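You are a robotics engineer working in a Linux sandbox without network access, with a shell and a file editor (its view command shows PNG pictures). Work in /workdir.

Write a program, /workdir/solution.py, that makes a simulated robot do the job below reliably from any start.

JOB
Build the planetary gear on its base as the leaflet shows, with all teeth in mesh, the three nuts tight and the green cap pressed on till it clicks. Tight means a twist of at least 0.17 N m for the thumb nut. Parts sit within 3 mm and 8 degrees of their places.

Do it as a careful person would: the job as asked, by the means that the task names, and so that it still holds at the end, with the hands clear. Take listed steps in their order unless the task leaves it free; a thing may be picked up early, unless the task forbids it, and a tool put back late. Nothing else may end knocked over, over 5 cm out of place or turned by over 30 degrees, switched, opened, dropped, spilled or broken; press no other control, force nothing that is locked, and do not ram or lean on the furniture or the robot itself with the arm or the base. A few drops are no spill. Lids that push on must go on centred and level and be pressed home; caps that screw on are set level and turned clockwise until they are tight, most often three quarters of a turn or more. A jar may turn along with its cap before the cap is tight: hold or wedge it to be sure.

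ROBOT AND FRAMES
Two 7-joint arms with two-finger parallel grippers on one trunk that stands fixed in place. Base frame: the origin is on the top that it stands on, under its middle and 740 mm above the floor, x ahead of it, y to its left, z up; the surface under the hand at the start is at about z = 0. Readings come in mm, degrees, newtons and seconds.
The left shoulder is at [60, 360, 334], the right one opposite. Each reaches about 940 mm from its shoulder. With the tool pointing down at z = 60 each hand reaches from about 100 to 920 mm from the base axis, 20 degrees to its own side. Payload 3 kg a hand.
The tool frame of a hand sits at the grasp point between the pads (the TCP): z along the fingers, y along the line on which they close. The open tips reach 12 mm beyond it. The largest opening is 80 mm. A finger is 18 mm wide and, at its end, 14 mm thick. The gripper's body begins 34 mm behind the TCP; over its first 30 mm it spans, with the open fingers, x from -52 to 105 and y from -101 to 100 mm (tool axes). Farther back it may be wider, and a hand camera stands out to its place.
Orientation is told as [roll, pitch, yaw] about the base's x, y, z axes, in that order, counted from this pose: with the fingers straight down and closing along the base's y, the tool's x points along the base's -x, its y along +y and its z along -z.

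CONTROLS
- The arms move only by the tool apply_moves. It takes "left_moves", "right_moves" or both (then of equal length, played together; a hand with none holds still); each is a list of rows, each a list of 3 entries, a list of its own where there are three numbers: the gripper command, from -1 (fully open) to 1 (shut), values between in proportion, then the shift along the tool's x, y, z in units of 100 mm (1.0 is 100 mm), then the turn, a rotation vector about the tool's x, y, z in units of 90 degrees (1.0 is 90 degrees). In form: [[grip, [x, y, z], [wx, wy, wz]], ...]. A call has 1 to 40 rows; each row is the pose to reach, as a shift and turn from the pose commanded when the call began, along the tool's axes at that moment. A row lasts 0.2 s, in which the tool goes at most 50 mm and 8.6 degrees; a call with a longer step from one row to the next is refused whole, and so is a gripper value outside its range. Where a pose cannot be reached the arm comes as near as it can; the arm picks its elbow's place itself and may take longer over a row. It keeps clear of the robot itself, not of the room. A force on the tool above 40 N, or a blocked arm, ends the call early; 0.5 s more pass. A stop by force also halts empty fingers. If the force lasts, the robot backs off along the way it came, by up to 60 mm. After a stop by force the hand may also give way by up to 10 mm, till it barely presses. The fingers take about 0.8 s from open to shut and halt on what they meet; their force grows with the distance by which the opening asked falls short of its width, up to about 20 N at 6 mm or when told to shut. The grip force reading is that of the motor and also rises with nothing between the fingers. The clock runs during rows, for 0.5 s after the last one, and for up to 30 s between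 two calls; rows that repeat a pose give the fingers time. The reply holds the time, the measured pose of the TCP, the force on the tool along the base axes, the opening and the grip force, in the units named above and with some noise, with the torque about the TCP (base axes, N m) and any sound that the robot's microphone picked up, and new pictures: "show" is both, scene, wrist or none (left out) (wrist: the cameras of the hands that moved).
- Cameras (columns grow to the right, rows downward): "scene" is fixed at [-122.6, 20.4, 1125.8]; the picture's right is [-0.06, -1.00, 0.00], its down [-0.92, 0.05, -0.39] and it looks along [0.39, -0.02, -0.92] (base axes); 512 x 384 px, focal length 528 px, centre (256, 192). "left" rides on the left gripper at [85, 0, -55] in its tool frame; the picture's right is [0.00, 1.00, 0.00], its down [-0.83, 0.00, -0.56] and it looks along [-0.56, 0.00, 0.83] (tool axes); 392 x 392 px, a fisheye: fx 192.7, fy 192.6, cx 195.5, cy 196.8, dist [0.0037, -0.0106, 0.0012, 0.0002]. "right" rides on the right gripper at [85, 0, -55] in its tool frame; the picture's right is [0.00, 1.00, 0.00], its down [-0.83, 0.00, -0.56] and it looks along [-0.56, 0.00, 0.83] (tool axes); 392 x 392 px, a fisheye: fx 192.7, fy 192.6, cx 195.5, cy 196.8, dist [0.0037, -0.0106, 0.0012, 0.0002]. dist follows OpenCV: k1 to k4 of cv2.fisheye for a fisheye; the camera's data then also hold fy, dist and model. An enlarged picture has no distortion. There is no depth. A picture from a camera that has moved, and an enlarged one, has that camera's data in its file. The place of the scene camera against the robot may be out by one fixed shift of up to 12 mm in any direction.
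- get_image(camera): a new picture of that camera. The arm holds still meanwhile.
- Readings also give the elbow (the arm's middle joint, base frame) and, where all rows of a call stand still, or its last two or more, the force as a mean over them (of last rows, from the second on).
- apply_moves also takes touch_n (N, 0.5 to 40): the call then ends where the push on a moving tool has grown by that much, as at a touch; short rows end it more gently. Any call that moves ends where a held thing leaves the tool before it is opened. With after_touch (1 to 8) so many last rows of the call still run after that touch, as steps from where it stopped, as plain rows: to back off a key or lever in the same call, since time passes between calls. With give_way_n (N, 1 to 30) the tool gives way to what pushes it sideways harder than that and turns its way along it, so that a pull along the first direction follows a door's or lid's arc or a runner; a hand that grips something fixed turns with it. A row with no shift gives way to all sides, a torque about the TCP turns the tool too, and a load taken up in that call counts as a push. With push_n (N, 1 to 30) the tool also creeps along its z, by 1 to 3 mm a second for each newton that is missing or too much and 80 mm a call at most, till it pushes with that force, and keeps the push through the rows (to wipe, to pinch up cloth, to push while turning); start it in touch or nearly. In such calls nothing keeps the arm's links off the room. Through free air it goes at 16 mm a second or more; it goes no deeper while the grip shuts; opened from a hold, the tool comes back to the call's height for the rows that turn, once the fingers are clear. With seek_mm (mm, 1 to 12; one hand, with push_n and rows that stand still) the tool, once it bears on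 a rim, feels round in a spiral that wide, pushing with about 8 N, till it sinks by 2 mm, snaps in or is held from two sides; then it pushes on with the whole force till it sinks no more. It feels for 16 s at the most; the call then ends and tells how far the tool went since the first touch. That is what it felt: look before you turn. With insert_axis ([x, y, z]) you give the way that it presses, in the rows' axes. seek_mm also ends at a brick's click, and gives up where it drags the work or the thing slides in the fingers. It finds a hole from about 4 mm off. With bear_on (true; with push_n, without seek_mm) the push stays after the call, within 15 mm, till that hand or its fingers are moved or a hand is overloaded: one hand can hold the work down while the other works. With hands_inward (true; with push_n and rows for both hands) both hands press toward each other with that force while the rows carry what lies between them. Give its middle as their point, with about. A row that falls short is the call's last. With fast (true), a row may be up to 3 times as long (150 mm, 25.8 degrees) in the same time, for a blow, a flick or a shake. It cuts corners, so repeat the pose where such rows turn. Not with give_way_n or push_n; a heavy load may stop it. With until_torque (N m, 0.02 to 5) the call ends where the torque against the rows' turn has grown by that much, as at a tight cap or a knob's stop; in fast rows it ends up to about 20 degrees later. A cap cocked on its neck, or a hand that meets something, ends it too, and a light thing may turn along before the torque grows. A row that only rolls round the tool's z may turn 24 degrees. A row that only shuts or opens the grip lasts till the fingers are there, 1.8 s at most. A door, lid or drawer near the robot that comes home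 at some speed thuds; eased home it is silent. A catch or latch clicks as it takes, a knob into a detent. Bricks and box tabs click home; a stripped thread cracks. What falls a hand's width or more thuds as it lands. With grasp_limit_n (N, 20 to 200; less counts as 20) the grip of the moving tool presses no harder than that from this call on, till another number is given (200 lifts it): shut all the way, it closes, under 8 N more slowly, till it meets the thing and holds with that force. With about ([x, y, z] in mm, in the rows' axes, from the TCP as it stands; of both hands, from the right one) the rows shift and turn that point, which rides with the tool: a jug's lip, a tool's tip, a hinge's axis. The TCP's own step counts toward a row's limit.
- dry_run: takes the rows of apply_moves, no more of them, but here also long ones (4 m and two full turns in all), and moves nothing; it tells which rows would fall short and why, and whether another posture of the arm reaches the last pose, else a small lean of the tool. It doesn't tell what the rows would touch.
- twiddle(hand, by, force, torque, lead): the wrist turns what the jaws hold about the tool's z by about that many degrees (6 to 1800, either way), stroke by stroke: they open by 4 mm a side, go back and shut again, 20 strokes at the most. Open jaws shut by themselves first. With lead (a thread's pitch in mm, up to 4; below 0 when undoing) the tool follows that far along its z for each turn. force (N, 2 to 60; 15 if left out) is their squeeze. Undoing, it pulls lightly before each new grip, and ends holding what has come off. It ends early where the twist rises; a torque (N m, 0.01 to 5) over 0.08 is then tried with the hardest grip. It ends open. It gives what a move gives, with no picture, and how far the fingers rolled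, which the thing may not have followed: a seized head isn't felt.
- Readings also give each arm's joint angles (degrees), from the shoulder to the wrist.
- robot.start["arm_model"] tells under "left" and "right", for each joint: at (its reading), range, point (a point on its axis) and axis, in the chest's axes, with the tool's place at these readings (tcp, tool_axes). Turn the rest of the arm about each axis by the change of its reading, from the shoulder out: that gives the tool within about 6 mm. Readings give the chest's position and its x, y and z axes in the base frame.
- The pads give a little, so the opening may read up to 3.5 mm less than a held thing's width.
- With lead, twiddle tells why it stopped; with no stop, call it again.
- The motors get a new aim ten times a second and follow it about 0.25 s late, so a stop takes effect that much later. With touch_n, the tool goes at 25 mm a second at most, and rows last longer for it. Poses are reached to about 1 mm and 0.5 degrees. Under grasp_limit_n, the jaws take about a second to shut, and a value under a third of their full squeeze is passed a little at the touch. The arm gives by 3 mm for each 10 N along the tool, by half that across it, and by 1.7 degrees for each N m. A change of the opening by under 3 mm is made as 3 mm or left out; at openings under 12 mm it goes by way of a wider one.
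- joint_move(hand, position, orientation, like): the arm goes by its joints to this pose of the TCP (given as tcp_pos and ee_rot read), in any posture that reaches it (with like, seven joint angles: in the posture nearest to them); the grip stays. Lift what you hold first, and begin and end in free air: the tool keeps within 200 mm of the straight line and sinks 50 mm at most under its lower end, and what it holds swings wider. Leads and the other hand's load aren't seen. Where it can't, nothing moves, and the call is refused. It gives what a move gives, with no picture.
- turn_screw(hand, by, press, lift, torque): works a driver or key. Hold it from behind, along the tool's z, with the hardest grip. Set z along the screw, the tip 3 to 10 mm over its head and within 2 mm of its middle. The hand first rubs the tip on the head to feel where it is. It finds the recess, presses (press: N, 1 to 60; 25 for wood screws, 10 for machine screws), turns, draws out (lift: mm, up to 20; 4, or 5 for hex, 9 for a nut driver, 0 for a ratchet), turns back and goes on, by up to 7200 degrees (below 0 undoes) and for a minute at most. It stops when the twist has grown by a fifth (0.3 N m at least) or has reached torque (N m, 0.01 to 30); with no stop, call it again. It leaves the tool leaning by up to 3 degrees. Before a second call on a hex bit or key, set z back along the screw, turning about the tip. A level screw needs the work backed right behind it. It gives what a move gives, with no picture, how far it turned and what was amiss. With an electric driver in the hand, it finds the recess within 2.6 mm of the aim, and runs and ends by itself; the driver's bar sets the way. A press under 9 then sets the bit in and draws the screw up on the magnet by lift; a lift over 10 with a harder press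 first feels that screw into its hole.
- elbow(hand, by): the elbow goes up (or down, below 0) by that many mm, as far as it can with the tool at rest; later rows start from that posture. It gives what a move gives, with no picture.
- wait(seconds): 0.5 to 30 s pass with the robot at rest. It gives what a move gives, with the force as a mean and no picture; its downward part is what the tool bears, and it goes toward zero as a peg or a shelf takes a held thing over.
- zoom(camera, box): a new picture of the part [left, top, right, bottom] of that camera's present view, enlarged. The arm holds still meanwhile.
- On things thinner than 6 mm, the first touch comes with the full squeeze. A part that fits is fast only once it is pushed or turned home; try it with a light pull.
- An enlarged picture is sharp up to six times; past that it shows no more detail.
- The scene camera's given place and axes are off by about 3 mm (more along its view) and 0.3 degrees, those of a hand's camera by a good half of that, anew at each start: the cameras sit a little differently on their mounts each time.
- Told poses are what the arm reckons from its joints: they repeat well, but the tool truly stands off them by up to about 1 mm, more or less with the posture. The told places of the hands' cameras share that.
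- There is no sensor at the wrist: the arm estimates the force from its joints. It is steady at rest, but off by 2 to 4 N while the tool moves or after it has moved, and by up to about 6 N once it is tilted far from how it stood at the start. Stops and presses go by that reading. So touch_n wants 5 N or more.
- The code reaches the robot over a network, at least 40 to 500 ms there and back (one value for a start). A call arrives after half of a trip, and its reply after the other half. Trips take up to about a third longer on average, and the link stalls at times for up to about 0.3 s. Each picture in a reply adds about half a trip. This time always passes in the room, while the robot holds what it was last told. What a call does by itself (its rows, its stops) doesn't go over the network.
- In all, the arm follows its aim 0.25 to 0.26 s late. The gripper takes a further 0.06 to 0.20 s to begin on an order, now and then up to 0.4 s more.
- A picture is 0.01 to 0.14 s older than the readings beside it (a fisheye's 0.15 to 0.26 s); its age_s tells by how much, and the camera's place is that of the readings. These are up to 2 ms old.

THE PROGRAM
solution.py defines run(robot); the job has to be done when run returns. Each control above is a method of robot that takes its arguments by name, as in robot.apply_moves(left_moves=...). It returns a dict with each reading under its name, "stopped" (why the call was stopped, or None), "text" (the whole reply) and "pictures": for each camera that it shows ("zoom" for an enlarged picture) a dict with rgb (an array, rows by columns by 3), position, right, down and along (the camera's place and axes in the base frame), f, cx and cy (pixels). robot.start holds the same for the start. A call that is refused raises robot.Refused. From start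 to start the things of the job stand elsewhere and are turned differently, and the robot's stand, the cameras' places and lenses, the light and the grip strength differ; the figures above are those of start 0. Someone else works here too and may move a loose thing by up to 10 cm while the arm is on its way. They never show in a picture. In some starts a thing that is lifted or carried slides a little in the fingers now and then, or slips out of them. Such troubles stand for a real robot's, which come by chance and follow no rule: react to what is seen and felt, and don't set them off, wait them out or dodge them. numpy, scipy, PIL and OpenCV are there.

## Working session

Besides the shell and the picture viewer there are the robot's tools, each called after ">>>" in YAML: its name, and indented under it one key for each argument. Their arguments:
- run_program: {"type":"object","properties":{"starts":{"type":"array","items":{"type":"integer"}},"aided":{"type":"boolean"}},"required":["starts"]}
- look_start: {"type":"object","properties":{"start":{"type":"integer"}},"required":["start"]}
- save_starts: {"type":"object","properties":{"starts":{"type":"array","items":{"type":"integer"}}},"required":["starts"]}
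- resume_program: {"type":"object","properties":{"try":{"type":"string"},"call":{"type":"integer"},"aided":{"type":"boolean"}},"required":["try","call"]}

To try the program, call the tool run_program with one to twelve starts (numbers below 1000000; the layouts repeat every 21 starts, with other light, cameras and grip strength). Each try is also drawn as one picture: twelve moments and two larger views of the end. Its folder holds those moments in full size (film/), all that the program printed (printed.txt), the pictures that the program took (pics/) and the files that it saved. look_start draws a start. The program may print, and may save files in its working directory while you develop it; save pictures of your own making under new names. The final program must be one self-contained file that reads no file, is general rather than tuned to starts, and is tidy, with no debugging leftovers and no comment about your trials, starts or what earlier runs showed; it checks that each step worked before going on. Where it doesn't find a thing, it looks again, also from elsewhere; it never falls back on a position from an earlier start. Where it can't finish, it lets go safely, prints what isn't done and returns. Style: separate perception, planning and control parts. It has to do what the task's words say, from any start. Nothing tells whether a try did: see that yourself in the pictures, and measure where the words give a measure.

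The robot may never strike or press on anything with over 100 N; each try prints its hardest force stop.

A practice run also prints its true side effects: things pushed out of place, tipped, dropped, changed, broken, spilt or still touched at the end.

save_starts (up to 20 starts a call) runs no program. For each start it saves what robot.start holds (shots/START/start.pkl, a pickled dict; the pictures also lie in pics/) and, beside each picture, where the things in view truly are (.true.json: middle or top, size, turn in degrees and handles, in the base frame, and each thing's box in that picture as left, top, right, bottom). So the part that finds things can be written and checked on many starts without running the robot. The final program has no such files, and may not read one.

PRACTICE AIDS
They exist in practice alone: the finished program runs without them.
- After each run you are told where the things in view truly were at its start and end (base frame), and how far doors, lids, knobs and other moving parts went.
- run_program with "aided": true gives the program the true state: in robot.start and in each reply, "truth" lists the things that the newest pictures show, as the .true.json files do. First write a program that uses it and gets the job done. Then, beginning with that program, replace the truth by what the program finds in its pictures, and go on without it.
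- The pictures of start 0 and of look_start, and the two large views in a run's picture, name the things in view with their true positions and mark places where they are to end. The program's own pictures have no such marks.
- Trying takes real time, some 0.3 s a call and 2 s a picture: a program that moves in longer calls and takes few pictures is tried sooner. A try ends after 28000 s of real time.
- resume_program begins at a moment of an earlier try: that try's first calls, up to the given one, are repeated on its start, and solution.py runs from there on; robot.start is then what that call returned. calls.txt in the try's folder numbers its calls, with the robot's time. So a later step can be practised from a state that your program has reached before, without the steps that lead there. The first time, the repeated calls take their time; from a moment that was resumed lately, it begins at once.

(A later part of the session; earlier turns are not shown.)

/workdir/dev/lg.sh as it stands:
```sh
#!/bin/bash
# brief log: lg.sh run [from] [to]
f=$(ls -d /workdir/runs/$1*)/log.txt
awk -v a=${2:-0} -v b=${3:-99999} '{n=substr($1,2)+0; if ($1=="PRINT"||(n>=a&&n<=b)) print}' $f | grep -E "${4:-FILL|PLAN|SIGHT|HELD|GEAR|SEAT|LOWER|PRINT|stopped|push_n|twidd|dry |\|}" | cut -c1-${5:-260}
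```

View /workdir/runs/015_start9/film.png

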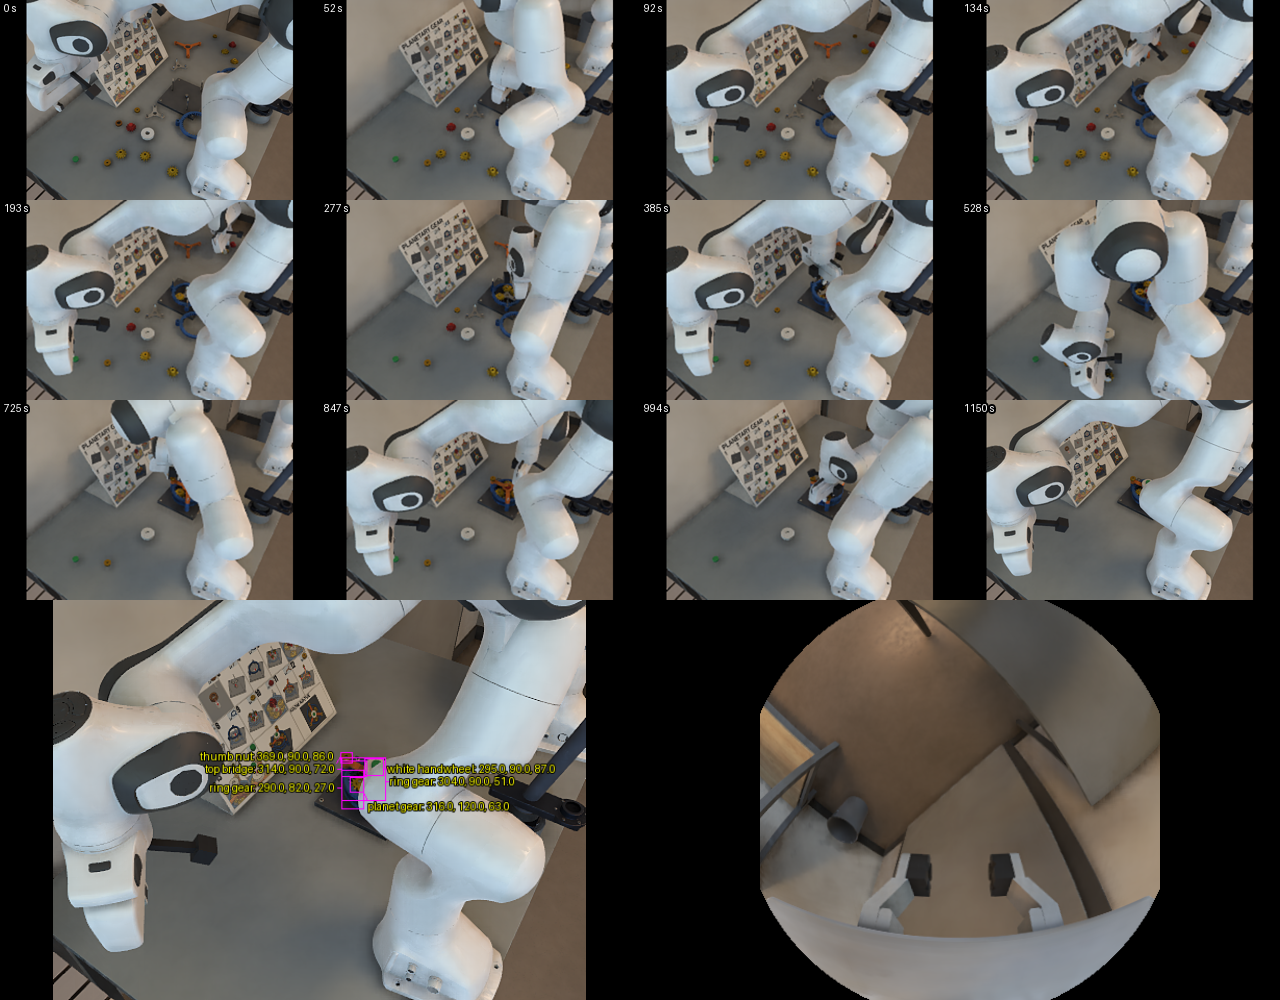

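```bash
cd /workdir; dev/lg.sh 015_start9 521 700 "." 5000 | grep -v "zoom\|  ring 1\|  carrier 1\|   bush" | cut -c1-270 | sed -e 's/ apply / /' -e "s/{'until_torque': 0.22}/UT/" -e 's/the commanded pose is now the measured one//' | head -175
```

```text
[521 833]   r 2  [257.2, 25.0, 108.1] [0.2, 0.4, 50.3] F [-0.9, -0.2, -0.9] T [-0.1, -0.04, 0.07] o 23.7 q [164, -30, -108, 146, -52, 36, 49]  
[522 835]   r 6 {'touch_n': 5.0} [257.5, 24.8, 102.4] [0.2, 0.4, 50.3] F [-0.1, -0.5, -0.1] T [-0.04, 0.04, 0.09] o 23.7 q [164, -33, -108, 146, -56, 38, 52] stopped in row 6 (right hand): the force on the tool changed by as muc 
[522 835] LOWER short 6.76 off [ 0.   -0.41  6.76]
[523 835] ROOM -246 13 every row is in reach
[524 835] ROOM 54 3 every row is in reach
[525 835] GEAR cpu 0.5 base 0.00 [293.78  88.98   2.6 ] yaw 0.36 tilt 0.19 moved [-1.34 -0.63  0.6 ]
[525 835] GAP 6.9 [257.6   25.04  86.5 ]
[526 838]   r 5 UT [256.9, 25.9, 102.1] [-0.2, 0.2, -3.2] F [-1.2, 1.7, -0.4] T [-0.04, 0.0, 0.14] o 23.7 q [164, -33, -109, 146, -57, 38, 105]  
[527 842]   r 16  [256.9, 25.4, 102.3] [-0.1, -0.2, -62.2] F [0.0, -0.7, -0.6] T [-0.09, -0.01, 0.04] o 31.7 q [154, -66, -98, 143, -81, 67, -184]  
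[528 846]   r 15 UT [258.3, 26.0, 102.0] [0.0, 0.2, 7.7] F [2.8, 2.1, -0.7] T [-0.04, 0.02, 0.05] o 23.7 q [162, -35, -108, 145, -59, 40, 96]  
[529 851]   r 15  [256.9, 24.9, 101.2] [-0.1, 0.1, -60.6] F [-0.9, -1.0, 0.0] T [0.03, -0.08, 0.09] o 31.7 q [154, -66, -98, 143, -81, 66, -186]  
[530 855]   r 15 UT [258.5, 25.9, 100.8] [-0.2, -0.2, 7.3] F [4.1, 5.2, 0.3] T [0.14, -0.08, 0.14] o 23.9 q [163, -36, -108, 145, -60, 40, 97]  
[531 859]   r 15  [257.3, 25.3, 100.1] [-0.3, -0.1, -59.8] F [-1.3, -1.9, -0.8] T [-0.06, -0.02, 0.11] o 32.0 q [154, -67, -98, 143, -81, 67, -187]  
[532 863]   r 15 UT [258.6, 25.8, 100.7] [0.0, 0.2, 7.8] F [5.6, 4.4, -0.8] T [-0.12, -0.02, 0.04] o 24.2 q [162, -36, -108, 145, -60, 40, 96]  
[533 867]   r 15  [257.3, 24.6, 99.5] [0.0, -0.1, -60.1] F [-0.6, -0.2, 0.1] T [-0.19, 0.07, 0.12] o 31.2 q [154, -66, -98, 143, -82, 67, -186]  
[534 871]   r 15 UT [257.9, 25.7, 99.4] [-0.1, 0.0, 8.0] F [2.0, 3.9, -0.6] T [-0.1, -0.06, 0.11] o 23.7 q [163, -36, -108, 145, -61, 40, 97]  
[535 875]   r 15  [257.2, 25.1, 99.5] [-0.2, -0.1, -59.2] F [-0.2, -0.5, 0.1] T [-0.14, -0.01, 0.04] o 31.7 q [154, -66, -98, 143, -81, 66, -187]  
[536 880]   r 15 UT [258.5, 25.8, 98.7] [-0.1, -0.1, 7.7] F [3.1, 4.1, 0.0] T [-0.1, -0.07, -0.02] o 23.7 q [162, -37, -108, 145, -62, 41, 97]  
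[537 884]   r 15  [257.5, 24.8, 98.1] [-0.1, 0.0, -59.0] F [-0.8, -1.0, -0.2] T [-0.08, -0.14, 0.07] o 31.7 q [154, -67, -99, 143, -82, 66, -187]  
[538 888]   r 15 UT [258.9, 25.9, 97.7] [0.0, 0.0, 7.6] F [4.0, 3.5, 0.7] T [0.03, -0.04, 0.08] o 23.9 q [162, -38, -108, 145, -62, 41, 98]  
[539 892]   r 15  [257.6, 24.9, 97.0] [-0.4, -0.1, -58.5] F [0.1, -0.5, 0.6] T [-0.14, 0.07, 0.06] o 32.0 q [154, -67, -99, 143, -82, 67, -188]  
[540 903]   r 39 UT [258.4, 25.9, 97.2] [-0.2, 0.1, 7.5] F [0.8, 0.4, -0.4] T [0.04, -0.15, 0.1] o 24.2 q [162, -38, -108, 144, -62, 42, 98]  
[541 907]   r 15  [257.5, 25.1, 96.4] [-0.1, 0.1, -58.8] F [-1.0, 0.1, -0.2] T [-0.27, 0.04, -0.02] o 31.2 q [154, -67, -99, 143, -82, 66, -188]  
[542 912]   r 39 UT [257.3, 25.3, 96.4] [0.0, -0.2, -142.4] F [-0.9, -0.5, -0.7] T [-0.04, -0.09, -0.02] o 23.7 q [156, -61, -100, 143, -79, 61, -105] stopped in row 14 (right hand): the torque grew by the amount asked; the commanded pose is no
[543 913]   r 5  [257.0, 25.4, 96.3] [-0.1, 0.1, -82.2] F [-1.7, -0.8, -0.9] T [-0.05, -0.12, 0.01] o 31.7 q [155, -65, -99, 143, -81, 65, -164]  
[544 915]   r 36 UT [258.0, 25.2, 96.3] [0.0, 0.1, -89.0] F [-0.5, -2.6, -0.4] T [0.07, -0.01, -0.01] o 23.7 q [155, -64, -100, 143, -81, 64, -158] stopped in row 5 (right hand): the torque grew by the amount asked; the commanded pose is now th
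[545 915] GEAR cpu 0.4 base 0.84 [293.55  90.45   1.53] yaw -0.15 tilt 0.13 moved [-1.57  0.84 -0.47]
[545 915]        ring 2 0.88 (1.3,0.6) 0.0 | bridge 0.94 (1.5,0.6) -0.2
[545 915] GAP 0.6 [256.78  26.77  79.13]
[546 917]   r 1  [258.0, 25.2, 96.3] [0.0, 0.1, -89.0] F [-1.1, -1.4, -1.1] T [0.06, -0.07, -0.01] o 31.7 q [155, -64, -100, 143, -81, 64, -158]  
[547 918]   r 4  [257.9, 24.9, 123.9] [0.0, 0.1, -89.0] F [-0.8, -1.4, -0.3] T [-0.14, -0.12, -0.01] o 31.7 q [152, -63, -95, 144, -77, 66, -159]  
[548 921]   r 10  [271.1, 51.8, 151.5] [0.0, 0.0, -120.1] F [-1.4, -1.3, -0.7] T [0.03, -0.12, -0.07] o 31.7 q [156, -59, -93, 138, -71, 66, -131]  
[549 921] GEAR cpu 0.8 base 0.73 [294.42  90.11   1.31] yaw 0.22 tilt 0.05 moved [-0.71  0.5  -0.69]
PRINT the nut c looks out of place
[549 921] === FILL ['nut b']
[550 924]   r 7  [271.0, 51.3, 200.0] [0.0, 0.0, -120.0] F [-1.3, -0.3, -1.0] T [-0.21, -0.08, 0.03] o 31.7 q [152, -59, -85, 138, -65, 70, -133]  
[551 930]   r 24  [486.8, -326.5, 256.8] [0.0, -0.3, 85.7] F [-0.4, -0.5, -0.2] T [-0.13, 0.07, 0.04] o 31.7 q [82, -51, -72, 143, -52, 69, -42]  
[552 934]   r 19  [342.5, -643.2, 299.9] [0.1, -0.1, -44.9] F [-1.1, 1.9, -1.2] T [-0.35, -0.01, 0.1] o 31.7 q [22, -50, -60, 145, -44, 72, 35]  
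[554 934] PLAN nut b left cost 6.4 lean 0.0 [376.8 528.4  17. ] [359.  28.  17. -48.] -> [257.16 154.08  95.31] [285. -46.  95.  16.]
[556 938]   l 15  [456.3, 498.7, 81.9] [0.3, -0.1, -20.0] F [-0.6, -1.3, -0.8] T [0.18, -0.17, -0.05] o 39.8 q [-28, 10, 7, 152, -5, 17, -36]  
[557 938] SIGHT nut support 0.98 [376.45 528.08   0.  ] yaw -0.0 tilt 0.0 moved [-0.35 -0.32  0.  ]
[559 938] PLAN nut b left cost 6.4 lean 0.0 [376.45 528.08  17.  ] [358.  28.  17. -48.] -> [257.16 154.08  95.31] [285. -46.  95.  16.]
[560 941]   l 9  [375.8, 527.9, 48.0] [0.3, -0.1, -20.0] F [1.6, -0.8, -1.5] T [0.16, 0.1, -0.15] o 39.8 q [-32, 12, 3, 162, -6, 6, -43]  
[561 942]   l 2  [375.7, 527.7, 37.6] [0.3, -0.1, -20.0] F [1.5, -2.4, 0.0] T [0.34, 0.09, -0.18] o 39.8 q [-32, 14, 2, 162, -7, 4, -43]  
[562 944]   l 5 {'touch_n': 8.0} [376.5, 528.6, 17.2] [-0.2, 0.2, -20.0] F [1.3, -2.2, -0.9] T [0.36, 0.09, -0.12] o 39.8 q [-30, 19, 0, 160, -8, 2, -42]  
[563 945]   l 2  [376.5, 528.6, 17.2] [-0.1, 0.2, -20.0] F [1.3, -2.1, -0.9] T [0.33, 0.08, -0.14] o 23.7 q [-30, 19, 0, 160, -8, 2, -42]  
[564 950]   l 19  [256.8, 154.2, 128.4] [-0.1, 0.1, -29.8] F [1.3, 0.3, -2.0] T [0.19, 0.02, -0.13] o 23.7 q [6, -27, 55, 174, 47, 31, -14]  
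[565 951]   l 1  [256.8, 154.2, 123.7] [-0.1, 0.1, -29.8] F [1.9, 0.3, -1.7] T [0.14, 0.13, -0.05] o 23.7 q [5, -25, 56, 174, 47, 29, -14]  
[566 951]    HELD nut 0.95  shift [ 0.86  0.11 -0.6 ] turn [-0.12 -0.12  0.  ]
[566 951] GEAR cpu 0.6 base 0.81 [293.92  88.72   2.7 ] yaw -0.26 tilt 0.58 moved [-0.48 -1.41  0.7 ]
[566 951] SEAT [257.86 152.96  96.3 ] [ -0.22   0.32 -29.78]
[567 953]   l 2  [257.9, 152.4, 113.7] [-0.2, 0.1, -29.8] F [1.5, -0.7, -0.9] T [0.28, 0.14, 0.0] o 23.7 q [3, -21, 58, 173, 46, 25, -14]  
[568 954]   l 3  [257.7, 152.8, 109.6] [-0.1, 0.1, -29.8] F [0.9, -0.8, -0.7] T [0.35, 0.04, 0.0] o 23.7 q [2, -19, 58, 174, 46, 23, -14]  
[569 956]   l 6 {'touch_n': 5.0} [257.8, 153.4, 103.5] [-0.2, 0.5, -29.8] F [0.8, -0.7, -1.3] T [0.33, -0.05, 0.12] o 23.7 q [1, -17, 59, 173, 44, 22, -13] stopped in row 6 (left hand): the force on the tool changed by as much 
[569 956] LOWER short 7.2 off [-0.06  0.44  7.2 ]
[570 956] ROOM -118 6 every row is in reach
[571 956] ROOM 182 10 every row is in reach
[572 956] GEAR cpu 0.5 base 0.84 [294.2   88.54   2.68] yaw -0.05 tilt 0.05 moved [-0.2  -1.59  0.68]
[572 956] GAP 6.6 [257.55 153.    86.28]
[573 960]   l 10 UT [258.7, 152.9, 103.4] [0.2, -0.2, 148.2] F [6.3, -1.7, -3.9] T [0.1, 0.02, -0.11] o 23.7 q [4, -15, 54, 174, 40, 20, -192]  
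[574 964]   l 15  [257.4, 153.4, 103.2] [0.8, -0.1, 86.5] F [0.0, -0.7, -0.9] T [0.19, -0.33, -0.25] o 31.7 q [-18, -49, 88, 169, 78, 52, 83]  
[575 968]   l 15 UT [258.3, 153.0, 102.7] [-0.5, 0.0, -62.5] F [1.6, -2.1, 0.3] T [0.2, 0.1, -0.05] o 23.7 q [-15, -31, 81, 170, 67, 34, -60] stopped in row 10 (left hand): the torque grew by the amount asked; the commanded pose is now the meas
[576 970]   l 5  [258.3, 152.7, 102.7] [-0.3, 0.2, -2.5] F [1.4, -0.1, 0.8] T [0.14, 0.15, -0.09] o 31.7 q [-17, -40, 85, 170, 74, 42, -4]  
[577 974]   l 11 UT [258.0, 153.5, 102.1] [0.2, -0.2, 166.4] F [-0.2, -0.2, -1.8] T [0.15, -0.15, -0.13] o 23.7 q [0, -16, 60, 173, 45, 21, -177]  
[578 977]   l 15  [258.1, 153.6, 102.2] [0.4, 0.3, 88.9] F [1.0, -1.6, 0.4] T [0.24, -0.12, -0.04] o 31.7 q [-18, -49, 88, 169, 79, 51, 84]  
[579 981]   l 15 UT [258.0, 153.5, 101.9] [0.1, -0.4, 169.2] F [2.1, -0.6, 0.0] T [0.32, 0.1, -0.06] o 24.2 q [0, -16, 60, 173, 45, 21, -174]  
[580 985]   l 15  [258.0, 153.5, 101.6] [0.3, 0.3, 88.7] F [0.6, -1.9, -0.3] T [0.41, -0.1, -0.31] o 31.2 q [-18, -49, 89, 169, 80, 51, 84]  
[581 988]   l 15 UT [258.3, 153.3, 101.4] [0.0, 0.3, 29.0] F [1.3, -1.1, -1.3] T [0.21, -0.09, 0.05] o 24.2 q [-18, -44, 87, 169, 76, 46, 26] stopped in row 6 (left hand): the torque grew by the amount asked; the commanded pose is now the measu
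[582 990]   l 5  [258.1, 153.6, 101.6] [0.5, 0.0, 89.1] F [1.8, 0.3, 0.2] T [0.14, -0.05, -0.05] o 31.2 q [-19, -50, 89, 169, 79, 51, 85]  
[583 994]   l 15 UT [258.1, 153.4, 101.2] [-0.2, -0.5, 168.8] F [0.4, 0.1, 1.0] T [0.25, -0.06, -0.08] o 24.2 q [-1, -16, 62, 173, 45, 21, -175]  
[584 998]   l 15  [257.8, 153.5, 100.1] [0.4, -0.1, 89.3] F [1.2, 0.0, -1.5] T [0.22, 0.15, -0.17] o 31.2 q [-19, -50, 89, 169, 80, 51, 85]  
[585 1003]   l 15 UT [257.8, 153.2, 100.1] [-0.2, -0.4, 168.5] F [1.0, -0.1, -1.0] T [0.13, -0.13, -0.02] o 23.7 q [-2, -16, 63, 173, 45, 21, -175]  
[586 1006]   l 15  [258.0, 153.3, 99.2] [0.2, 0.0, 89.3] F [0.3, -0.7, -1.5] T [0.21, -0.18, -0.04] o 31.7 q [-19, -50, 90, 169, 80, 51, 85]  
[587 1010]   l 15 UT [258.2, 153.3, 100.8] [-0.1, -0.4, 168.6] F [-2.3, 1.8, 4.7] T [0.13, 0.01, -0.13] o 23.7 q [-2, -17, 63, 173, 46, 21, -176]  
[588 1015]   l 15  [258.0, 153.3, 99.3] [0.2, -0.2, 90.0] F [0.7, 1.3, -1.2] T [-0.04, 0.04, -0.13] o 31.7 q [-19, -50, 90, 169, 80, 51, 86]  
[589 1019]   l 15 UT [257.9, 153.2, 99.2] [-0.1, -0.3, 169.0] F [1.6, -0.9, -0.9] T [0.12, 0.24, 0.01] o 24.2 q [-4, -16, 65, 173, 47, 20, -176]  
[590 1023]   l 15  [257.9, 153.5, 98.4] [0.2, -0.2, 90.1] F [1.9, -0.6, -0.2] T [0.15, -0.05, -0.03] o 31.2 q [-19, -50, 90, 169, 80, 51, 86]  
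[591 1031]   l 38 UT [257.8, 152.6, 98.2] [-0.2, 0.1, -115.3] F [3.3, -0.4, -2.3] T [0.11, 0.12, -0.02] o 23.9 q [-14, -24, 79, 171, 61, 28, -110] stopped in row 30 (left hand): the torque grew by the amount asked; the commanded pose is now the
[592 1033]   l 5  [257.8, 152.7, 98.1] [-0.2, 0.1, -54.8] F [-1.0, 0.0, -0.6] T [0.24, -0.16, -0.13] o 31.7 q [-18, -34, 85, 170, 71, 36, -55]  
[593 1034]   l 20 UT [258.1, 153.0, 98.2] [-0.1, 0.1, -56.7] F [2.0, -0.9, -0.9] T [0.29, -0.02, 0.12] o 23.9 q [-18, -33, 85, 170, 70, 35, -56] stopped in row 4 (left hand): the torque grew by the amount asked; the commanded pose is now the me
[594 1034] GEAR cpu 0.5 base 0.00 [293.48  89.16   2.96] yaw -0.23 tilt 0.14 moved [-0.92 -0.97  0.96]
[594 1034] GAP 0.3 [257.07 153.61  80.26]
[595 1037]   l 1  [258.1, 153.0, 98.2] [-0.1, 0.1, -56.7] F [0.9, -0.8, -0.9] T [0.23, 0.05, 0.07] o 31.7 q [-18, -33, 85, 170, 70, 35, -56]  
[596 1038]   l 4  [257.7, 152.9, 126.5] [-0.1, 0.1, -56.7] F [-1.6, 0.4, -2.0] T [0.07, -0.33, -0.02] o 31.7 q [-9, -40, 75, 171, 65, 44, -53]  
[597 1040]   l 9  [316.1, 49.4, 153.4] [-0.1, 0.1, -59.9] F [-0.6, 0.4, -0.6] T [-0.04, -0.26, -0.09] o 31.7 q [-29, -36, 87, 151, 55, 46, -48]  
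[598 1040] GEAR cpu 0.8 base 0.61 [294.21  89.16   2.6 ] yaw -0.07 tilt 0.16 moved [-0.19 -0.98  0.6 ]
[598 1040] === FILL ['wheel']
[600 1040] PLAN relay wheel left cost 6.4 lean 20 [318.02 350.46  31.85] [258.  -2.  32.  -3.] -> [375.66 349.59  31.85] [316.  -2.  32.  -3.]
[601 1046]   l 14  [335.2, 349.0, 78.2] [-0.1, 20.0, -5.1] F [1.0, -0.8, -0.6] T [0.13, 0.07, -0.31] o 66.8 q [-80, -36, 97, 161, 51, 52, -39]  
[602 1046] SIGHT wheel support 0.79 [323.34 349.32   0.  ] yaw -6.0 tilt 0.0 moved [ 0.98 -0.77  0.  ]
[604 1046] PLAN relay wheel left cost 6.3 lean 20 [319.01 349.77  31.85] [259.  -2.  32.  -4.] -> [375.67 349.65  31.85] [316.  -2.  32.  -4.]
[605 1049]   l 7  [334.6, 347.9, 74.8] [-0.1, 20.0, -5.9] F [0.2, -0.1, -0.3] T [0.14, -0.02, -0.3] o 66.8 q [-81, -36, 99, 161, 52, 51, -39]  
[606 1050]   l 2  [331.6, 348.1, 65.8] [-0.1, 20.0, -5.9] F [-0.6, 0.0, 0.0] T [0.21, -0.15, -0.28] o 66.8 q [-83, -36, 102, 161, 53, 50, -40]  
[607 1052]   l 8 {'touch_n': 8.0} [319.1, 350.1, 31.1] [-0.1, 20.0, -5.8] F [0.3, -1.2, 0.7] T [0.28, -0.07, -0.13] o 66.8 q [-93, -37, 115, 161, 61, 45, -44]  
[608 1054]   l 2  [319.2, 350.0, 31.3] [-0.1, 20.0, -6.3] F [0.2, -0.8, 0.8] T [0.22, -0.02, -0.14] o 50.2 q [-92, -37, 115, 161, 61, 45, -45]  
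[609 1057]   l 12  [376.0, 349.3, 45.0] [-0.1, 20.0, -6.3] F [-0.2, -1.6, -0.9] T [0.21, 0.01, -0.13] o 50.2 q [-98, -38, 114, 152, 53, 49, -41]  
[610 1059]   l 6 {'touch_n': 6.0} [375.8, 349.5, 31.4] [-0.1, 20.0, -6.3] F [-0.6, -0.9, 0.1] T [0.13, -0.07, -0.05] o 50.2 q [-101, -40, 117, 152, 56, 48, -43] stopped in row 6 (left hand): the force on the tool changed by as much 
[611 1060]   l 1  [375.8, 349.4, 31.3] [0.0, 20.0, -6.0] F [-1.0, -1.0, -0.7] T [0.1, -0.1, -0.1] o 59.3 q [-101, -40, 117, 152, 56, 48, -42]  
[612 1062]   l 5  [391.6, 347.6, 74.0] [-0.1, 20.0, -6.0] F [-0.5, -2.0, -0.1] T [0.23, -0.06, -0.25] o 59.3 q [-94, -37, 106, 151, 48, 53, -38]  
[612 1062] === FILL ['wheel']
[614 1062] PLAN wheel left cost 3.4 lean 0.0 [380.   349.23  29.5 ] [320.  -2.  30. -24.] -> [295.1   89.28 103.1 ] [358. -49. 103.  21.]
[616 1065]   l 10  [457.2, 312.2, 94.3] [-0.1, 0.2, -25.8] F [0.8, -0.8, -1.3] T [0.09, -0.05, -0.15] o 67.1 q [-91, -28, 108, 152, 56, 32, -58]  
[617 1065] SIGHT wheel support 0.80 [379.84 349.48   0.  ] yaw -5.7 tilt 0.0 moved [-0.16  0.25  0.  ]
[619 1065] PLAN wheel left cost 3.4 lean 0.0 [379.84 349.48  29.5 ] [320.  -2.  29. -24.] -> [295.1   89.28 103.1 ] [358. -49. 103.  21.]
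[620 1068]   l 8  [380.1, 348.9, 75.7] [-0.2, 0.2, -25.7] F [-0.4, -0.6, -1.0] T [0.28, -0.27, -0.03] o 67.1 q [-86, -20, 104, 164, 62, 23, -67]  
[621 1069]   l 2  [380.1, 349.0, 65.0] [-0.1, 0.2, -25.7] F [-1.6, -0.4, 0.4] T [0.15, -0.37, 0.02] o 67.1 q [-93, -21, 112, 163, 66, 22, -70]  
[622 1071]   l 8 {'touch_n': 8.0} [379.8, 348.9, 29.2] [-0.1, 0.1, -25.7] F [1.6, 0.5, -1.8] T [-0.06, 0.16, -0.07] o 67.1 q [-106, -29, 127, 158, 82, 23, -82]  
[623 1073]   l 2  [379.8, 348.8, 29.2] [-0.2, 0.1, -25.7] F [1.6, 0.5, -1.6] T [-0.05, 0.17, -0.11] o 51.2 q [-106, -29, 127, 158, 82, 23, -82]  
[624 1077]   l 16  [294.5, 89.1, 130.1] [-0.5, -0.1, -28.2] F [0.7, -0.1, -1.4] T [0.24, -0.01, 0.0] o 51.2 q [-24, -32, 84, 160, 57, 39, -19]  
[625 1078]   l 1  [294.6, 89.1, 124.9] [-0.5, -0.1, -28.2] F [0.9, -0.4, -1.7] T [0.22, 0.06, 0.05] o 51.2 q [-25, -31, 86, 159, 58, 38, -19]  
[626 1078]    HELD wheel 0.89  shift [-0.18  0.17 -0.2 ] turn [ 0.01 -0.57 -0.  ]
[626 1078] GEAR cpu 0.6 base 0.00 [293.89  89.23   2.83] yaw -0.23 tilt 0.11 moved [-0.23  0.    0.83]
[626 1078] SEAT [295.13  89.17 102.83] [ -0.19   0.67 -26.99]
[627 1080]   l 2  [295.0, 89.0, 114.5] [-0.2, 0.5, -27.0] F [0.4, -1.1, -1.3] T [0.22, 0.07, 0.08] o 51.2 q [-29, -30, 90, 159, 58, 36, -18]  
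[628 1081]   l 2  [295.1, 89.2, 110.7] [-0.2, 0.5, -26.9] F [1.1, -1.1, 0.0] T [0.24, 0.03, 0.05] o 51.2 q [-31, -29, 92, 159, 58, 36, -19]  
[629 1082]   l 6 {'touch_n': 5.0} [294.9, 88.9, 107.0] [-0.2, 0.5, -27.0] F [2.3, 0.0, 0.9] T [0.15, 0.16, 0.02] o 51.2 q [-32, -29, 94, 159, 59, 35, -19] stopped in row 6 (left hand): the force on the tool changed by as much 
[629 1082] LOWER short 4.17 off [-0.23 -0.27  4.17]
[630 1083]   l 1  [295.1, 88.7, 112.8] [0.1, 0.9, -27.0] F [2.1, -0.2, -1.0] T [0.1, 0.04, -0.03] o 51.2 q [-30, -30, 91, 158, 57, 36, -18]  
[630 1083] SEAT [295.13  89.17 102.83] [-0.19  0.67 -6.99]
[631 1085]   l 7  [295.2, 89.4, 115.0] [-0.3, 0.6, -7.4] F [2.8, -0.6, -0.4] T [0.36, 0.09, -0.07] o 51.2 q [-29, -33, 91, 158, 61, 39, -1]  
[632 1087]   l 3  [295.3, 89.2, 110.7] [-0.3, 0.6, -6.9] F [2.9, -1.4, -0.4] T [0.38, 0.09, -0.01] o 51.2 q [-31, -32, 92, 158, 62, 38, -1]  
[633 1088]   l 6 {'touch_n': 5.0} [295.0, 89.2, 106.7] [-0.3, 0.6, -6.9] F [1.6, -1.2, 0.6] T [0.44, 0.01, -0.07] o 51.2 q [-32, -32, 94, 158, 62, 37, -1] stopped in row 5 (left hand): the force on the tool changed by as much 
[633 1088] LOWER short 3.87 off [-0.13  0.03  3.87]
[634 1089]   l 1  [294.8, 89.4, 113.0] [-0.3, 0.7, -7.0] F [2.3, -1.6, -0.9] T [0.4, 0.07, -0.04] o 51.2 q [-30, -32, 91, 158, 61, 38, 0]  
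[634 1089] SEAT [295.13  89.17 102.83] [ -0.19   0.67 -46.99]
[635 1092]   l 14  [294.4, 89.5, 114.6] [-0.2, 0.8, -46.8] F [0.7, 1.4, -1.3] T [-0.07, 0.06, 0.1] o 51.2 q [-29, -24, 89, 160, 51, 32, -34]  
[636 1094]   l 2  [295.4, 89.4, 110.8] [-0.3, 0.8, -46.7] F [1.2, 0.9, -1.6] T [-0.1, 0.08, 0.1] o 51.2 q [-31, -24, 91, 159, 51, 32, -34]  
[637 1095]   l 6 {'touch_n': 5.0} [295.3, 88.9, 104.3] [-0.3, 0.8, -47.2] F [1.2, -0.3, -2.0] T [0.12, 0.06, -0.01] o 51.2 q [-34, -23, 94, 159, 52, 30, -35]  
[638 1096]   l 1 {'touch_n': 8.0} [295.1, 89.0, 102.9] [-0.3, 0.9, -47.2] F [1.5, -0.3, -1.6] T [0.16, 0.08, 0.03] o 51.2 q [-35, -23, 95, 159, 53, 30, -35]  
[638 1096] LOWER short 0.07 off [-0.03 -0.17  0.07]
[639 1097]   l 1  [295.0, 88.9, 103.0] [-0.3, 0.8, -47.2] F [1.5, -0.3, -1.3] T [0.17, 0.08, 0.05] o 59.3 q [-35, -23, 95, 159, 53, 30, -35]  
[640 1099]   l 4  [295.5, 89.2, 132.0] [-0.3, 0.8, -47.2] F [1.9, -0.3, 0.8] T [0.11, 0.17, -0.13] o 59.3 q [-23, -27, 82, 160, 50, 37, -34]  
[641 1101]   l 8  [322.9, 54.3, 153.1] [0.1, 0.0, -50.0] F [1.3, -2.2, -1.4] T [0.34, 0.06, -0.06] o 59.3 q [-29, -27, 84, 153, 45, 39, -32]  
[642 1101] GEAR cpu 0.8 base 0.64 [294.31  89.35   2.55] yaw -0.08 tilt 0.21 moved [0.18 0.12 0.55]
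[642 1101] === FILL ['cap']
[644 1101] PLAN cap left cost 5.6 lean 0.0 [483.74 577.74  21.5 ] [476.  27.  22. -47.] -> [294.76  89.71 115.05] [358. -49. 115.  19.]
[646 1107]   l 20  [565.0, 548.0, 87.5] [0.0, 0.0, -20.3] F [0.4, -0.7, -0.9] T [0.15, 0.03, -0.04] o 36.1 q [-142, -42, 123, 125, 55, 44, -77]  
[647 1107] SIGHT cap support 1.00 [483.8  579.79   0.  ] yaw 0.0 tilt 0.0 moved [0.06 2.05 0.  ]
[649 1107] PLAN cap left cost 5.6 lean 0.0 [483.8  579.79  21.5 ] [477.  27.  22. -47.] -> [294.76  89.71 115.05] [358. -49. 115.  19.]
[650 1110]   l 9  [485.8, 579.0, 56.5] [0.0, 0.0, -20.3] F [1.3, 0.2, 0.3] T [0.06, 0.15, -0.08] o 36.1 q [-146, -39, 125, 135, 61, 36, -89]  
[651 1111]   l 2  [485.7, 579.4, 46.4] [0.0, 0.0, -20.4] F [1.6, -0.5, 0.6] T [0.2, 0.14, -0.04] o 36.1 q [-147, -40, 127, 135, 62, 36, -90]  
[652 1113]   l 5 {'touch_n': 8.0} [485.0, 579.4, 21.9] [-0.1, 0.0, -19.8] F [3.0, -1.0, -0.6] T [0.26, 0.27, -0.05] o 36.1 q [-148, -45, 128, 133, 69, 37, -93]  
[653 1114]   l 2  [485.3, 579.0, 22.1] [-0.1, 0.0, -19.9] F [2.9, -0.6, -0.8] T [0.24, 0.25, -0.05] o 20.5 q [-148, -45, 128, 133, 69, 37, -93]  
[654 1119]   l 20  [296.7, 88.4, 143.7] [-0.1, -0.2, -29.9] F [0.8, 0.7, 0.7] T [-0.17, 0.06, -0.04] o 20.5 q [-21, -34, 80, 159, 55, 42, -19]  
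[655 1120]   l 1  [296.9, 88.2, 138.9] [0.0, -0.2, -29.9] F [0.9, 0.8, 1.0] T [-0.17, -0.07, 0.01] o 20.5 q [-22, -33, 82, 159, 56, 41, -20]  
[656 1120]    HELD cap 0.74 SLID shift [-4.76  0.23  1.86] turn [ -0.3  -20.92   0.04]
[656 1120] GEAR cpu 0.6 base 0.00 [293.96  89.2    2.42] yaw -0.08 tilt 0.12 moved [-0.22 -0.22  0.42]
[656 1120] SEAT [299.22  86.61 116.9 ] [ -0.41  20.92 -30.03]
[657 1123]   l 8  [299.5, 86.9, 130.9] [-0.5, 20.9, -30.2] F [0.2, 0.3, 0.3] T [0.01, -0.03, -0.11] o 20.5 q [-46, -28, 95, 147, 39, 61, -14]  
[658 1124]   l 3  [299.4, 86.9, 126.7] [-0.6, 20.9, -30.2] F [0.6, -0.6, 0.7] T [0.11, -0.02, -0.16] o 20.5 q [-47, -28, 96, 147, 40, 60, -14]  
[659 1126]   l 6 {'touch_n': 5.0} [299.5, 86.0, 119.8] [-0.6, 20.9, -30.2] F [0.4, -0.2, 1.2] T [0.24, -0.11, -0.17] o 20.5 q [-49, -28, 99, 146, 41, 60, -15]  
[660 1127]   l 1 {'touch_n': 8.0} [300.0, 85.8, 118.7] [-0.5, 20.9, -30.2] F [0.8, -0.3, 5.1] T [0.25, -0.09, -0.23] o 20.5 q [-49, -29, 99, 146, 42, 60, -15]  
[660 1127] LOWER short 1.8 off [ 0.78 -0.81  1.8 ]
[661 1128]   l 1  [299.5, 87.0, 116.6] [-0.5, 20.9, -30.1] F [0.1, -1.1, 1.0] T [0.26, -0.13, -0.21] o 28.6 q [-49, -30, 100, 146, 42, 60, -15]  
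[662 1129]   l 4  [308.2, 81.7, 143.1] [-0.5, 20.9, -30.2] F [-0.3, -0.2, 0.2] T [0.06, 0.09, -0.32] o 28.6 q [-46, -29, 94, 145, 38, 63, -14]  
[663 1131]   l 7  [295.3, 88.4, 143.3] [0.2, 0.0, -29.8] F [0.4, -1.5, 0.3] T [0.38, -0.2, -0.1] o 0.0 q [-20, -33, 80, 159, 54, 41, -18]  
[664 1132]   l 2  [295.3, 88.1, 132.6] [0.2, 0.2, -29.8] F [2.3, -1.7, 0.7] T [0.33, 0.08, -0.08] o 0.0 q [-23, -31, 83, 159, 54, 39, -18]  
[665 1134]   l 7 {'touch_n': 6.0} [295.9, 87.7, 123.6] [0.2, 0.1, -29.8] F [2.2, -1.4, 1.0] T [0.24, 0.02, -0.08] o 0.0 q [-26, -29, 87, 159, 55, 36, -19] stopped in row 7 (left hand): the force on the tool changed by as much 
[666 1138]   l 15 {'push_n': 29.0} [297.0, 87.1, 121.9] [0.2, 0.0, -29.8] F [-0.1, 1.3, 27.3] T [0.31, 0.19, -0.11] o 0.0 q [-27, -28, 87, 159, 55, 36, -19]  heard: snap
[667 1140]   l 5  [295.1, 88.8, 143.5] [0.2, 0.1, -29.8] F [1.8, -3.2, -1.3] T [0.46, 0.11, -0.08] o 0.0 q [-20, -32, 79, 160, 53, 41, -18]  
[667 1140] HEARD 'snap'
[668 1142]   l 8  [333.0, 66.7, 152.2] [-0.4, -0.1, -30.4] F [2.9, -0.9, -1.1] T [0.22, 0.26, -0.08] o 0.0 q [-31, -30, 85, 153, 49, 41, -18]  
[669 1142] GEAR cpu 0.7 base 0.58 [294.13  89.23   2.67] yaw -0.09 tilt 0.20 moved [-0.05 -0.18  0.67]
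[670 1145]   l 7  [332.7, 66.4, 200.4] [-0.4, -0.1, -30.4] F [3.1, -1.0, -0.5] T [0.24, 0.13, -0.12] o 0.0 q [-22, -35, 72, 152, 46, 50, -16]  
[671 1150]   l 21  [345.1, 643.1, 298.4] [-0.3, 0.4, 44.8] F [2.9, -1.1, 0.5] T [0.4, 0.15, -0.17] o 0.0 q [-82, -28, 36, 147, 19, 58, -15]  
```

```bash
cd /workdir; cat dev/mont.py; python3 dev/mont.py 015_start9 3 0640 0670; grep "^\[549" runs/015_start9/log.txt | cut -c1-700
```

```text
import sys,glob,cv2,numpy as np
# usage: mont.py run pattern... -> pics/m1.png
run=glob.glob(f'/workdir/runs/{sys.argv[1]}*')[0]
cols=int(sys.argv[2]); fs=[f for p in sys.argv[3:] for f in sorted(glob.glob(f'{run}/L*{p}*.jpg'))]
size=min(784,1568//cols)
ims=[cv2.resize(cv2.imread(f),(size,size),interpolation=cv2.INTER_AREA) for f in fs]
while len(ims)%cols: ims.append(ims[0]*0)
cv2.imwrite('/workdir/pics/m1.png',np.vstack([np.hstack(ims[i:i+cols]) for i in range(0,len(ims),cols)]))
[549 921]   zoom {'camera': 'right', 'box': [115, 41, 277, 204]}
[549 921] GEAR cpu 0.8 base 0.73 [294.42  90.11   1.31] yaw 0.22 tilt 0.05 moved [-0.71  0.5  -0.69]
[549 921]        ring 1 0.51 (0.2,0.0) -0.5 | p1a 0.65 (1.3,-0.7) 1.1 | p1c 0.42 (-0.2,-0.7) 0.3 | p1b 0.67 (1.0,1.4) -0.1 | carrier 2 0.44 (0.8,-1.1) -5.5 | ring 2 0.66 (0.8,0.5) -0.4 | p2c 0.70 (-1.9,-1.4) 8.2 | p2a 0.88 (3.4,-1.3) 8.0 | p2b 0.64 (0.6,3.3) 7.7 | sun 2 0.73 (0.5,0.1) -18.1 | bridge 0.76 (0.8,0.6) -0.4 | nut a 0.72 (0.8,-0.3) -0.0
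[549 921] === FILL ['nut b']Traceback (most recent call last):
  File "/workdir/dev/mont.py", line 8, in <module>
    cv2.imwrite('/workdir/pics/m1.png',np.vstack([np.hstack(ims[i:i+cols]) for i in range(0,len(ims),cols)]))
                                       ~~~~~~~~~^^^^^^^^^^^^^^^^^^^^^^^^^^^^^^^^^^^^^^^^^^^^^^^^^^^^^^^^^^^^
    return _nx.concatenate(arrs, 0, dtype=dtype, casting=casting)
           ~~~~~~~~~~~~~~~^^^^^^^^^^^^^^^^^^^^^^^^^^^^^^^^^^^^^^^
ValueError: need at least one array to concatenate
```

View /workdir/pics/m1.png

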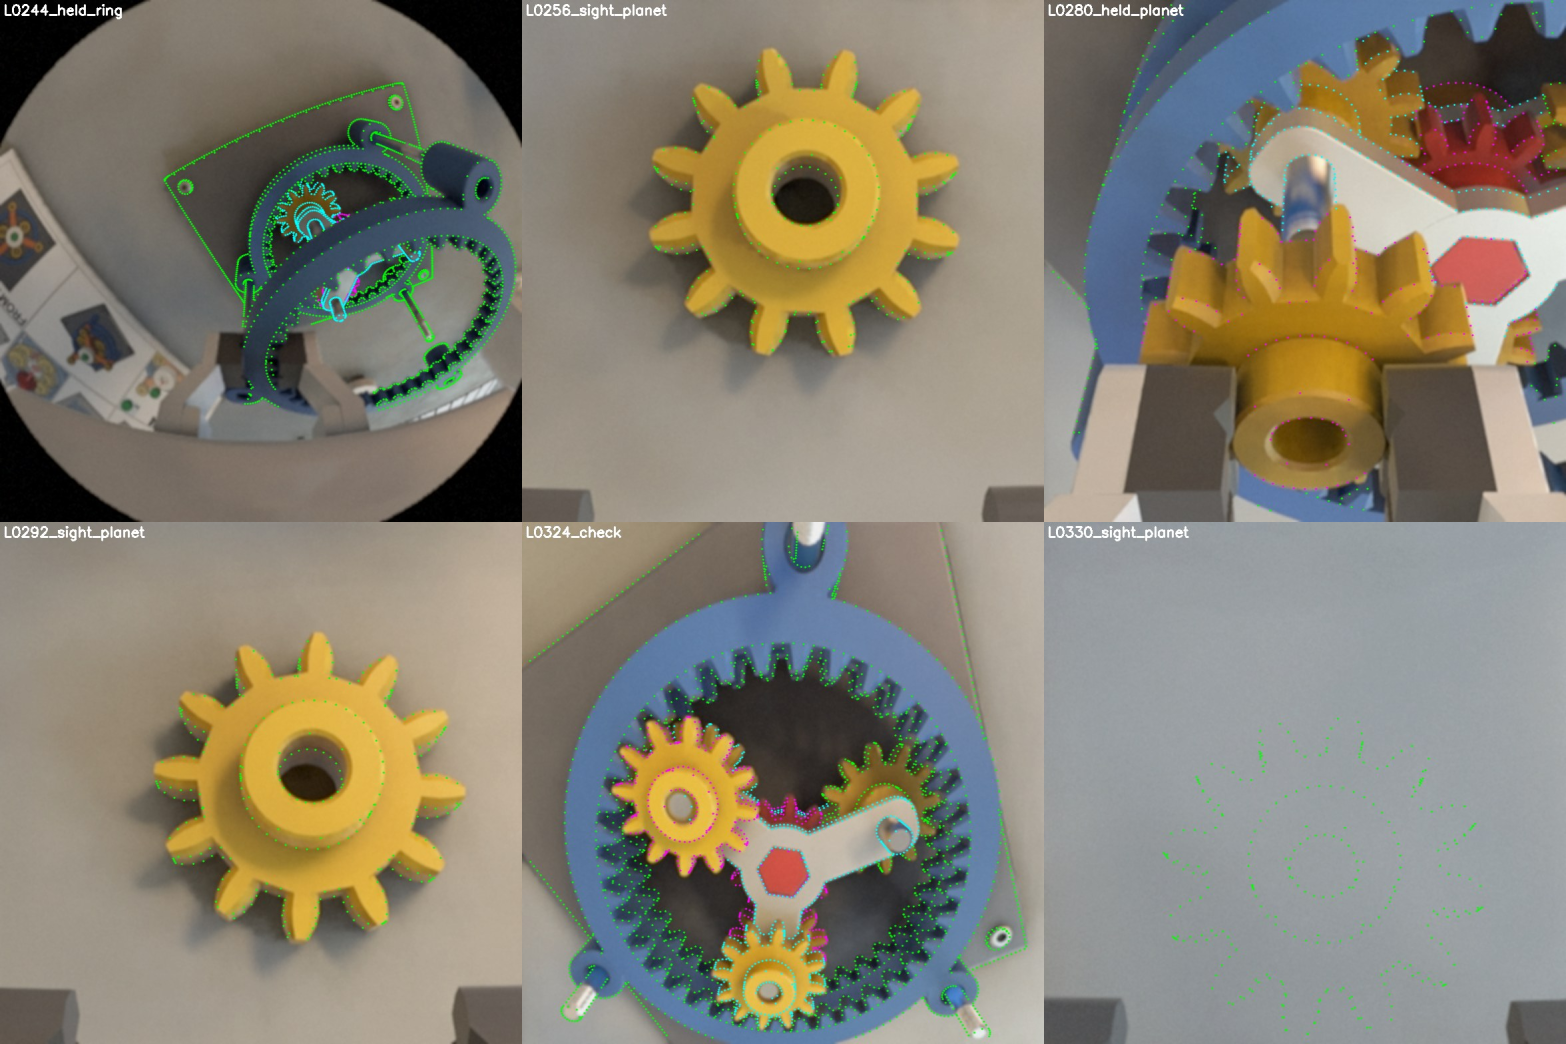

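```bash
cd /workdir; python3 dev/mont.py 015_start9 3 0647 0656 0669 0626 0549 0545
```

```text
(no output)
```

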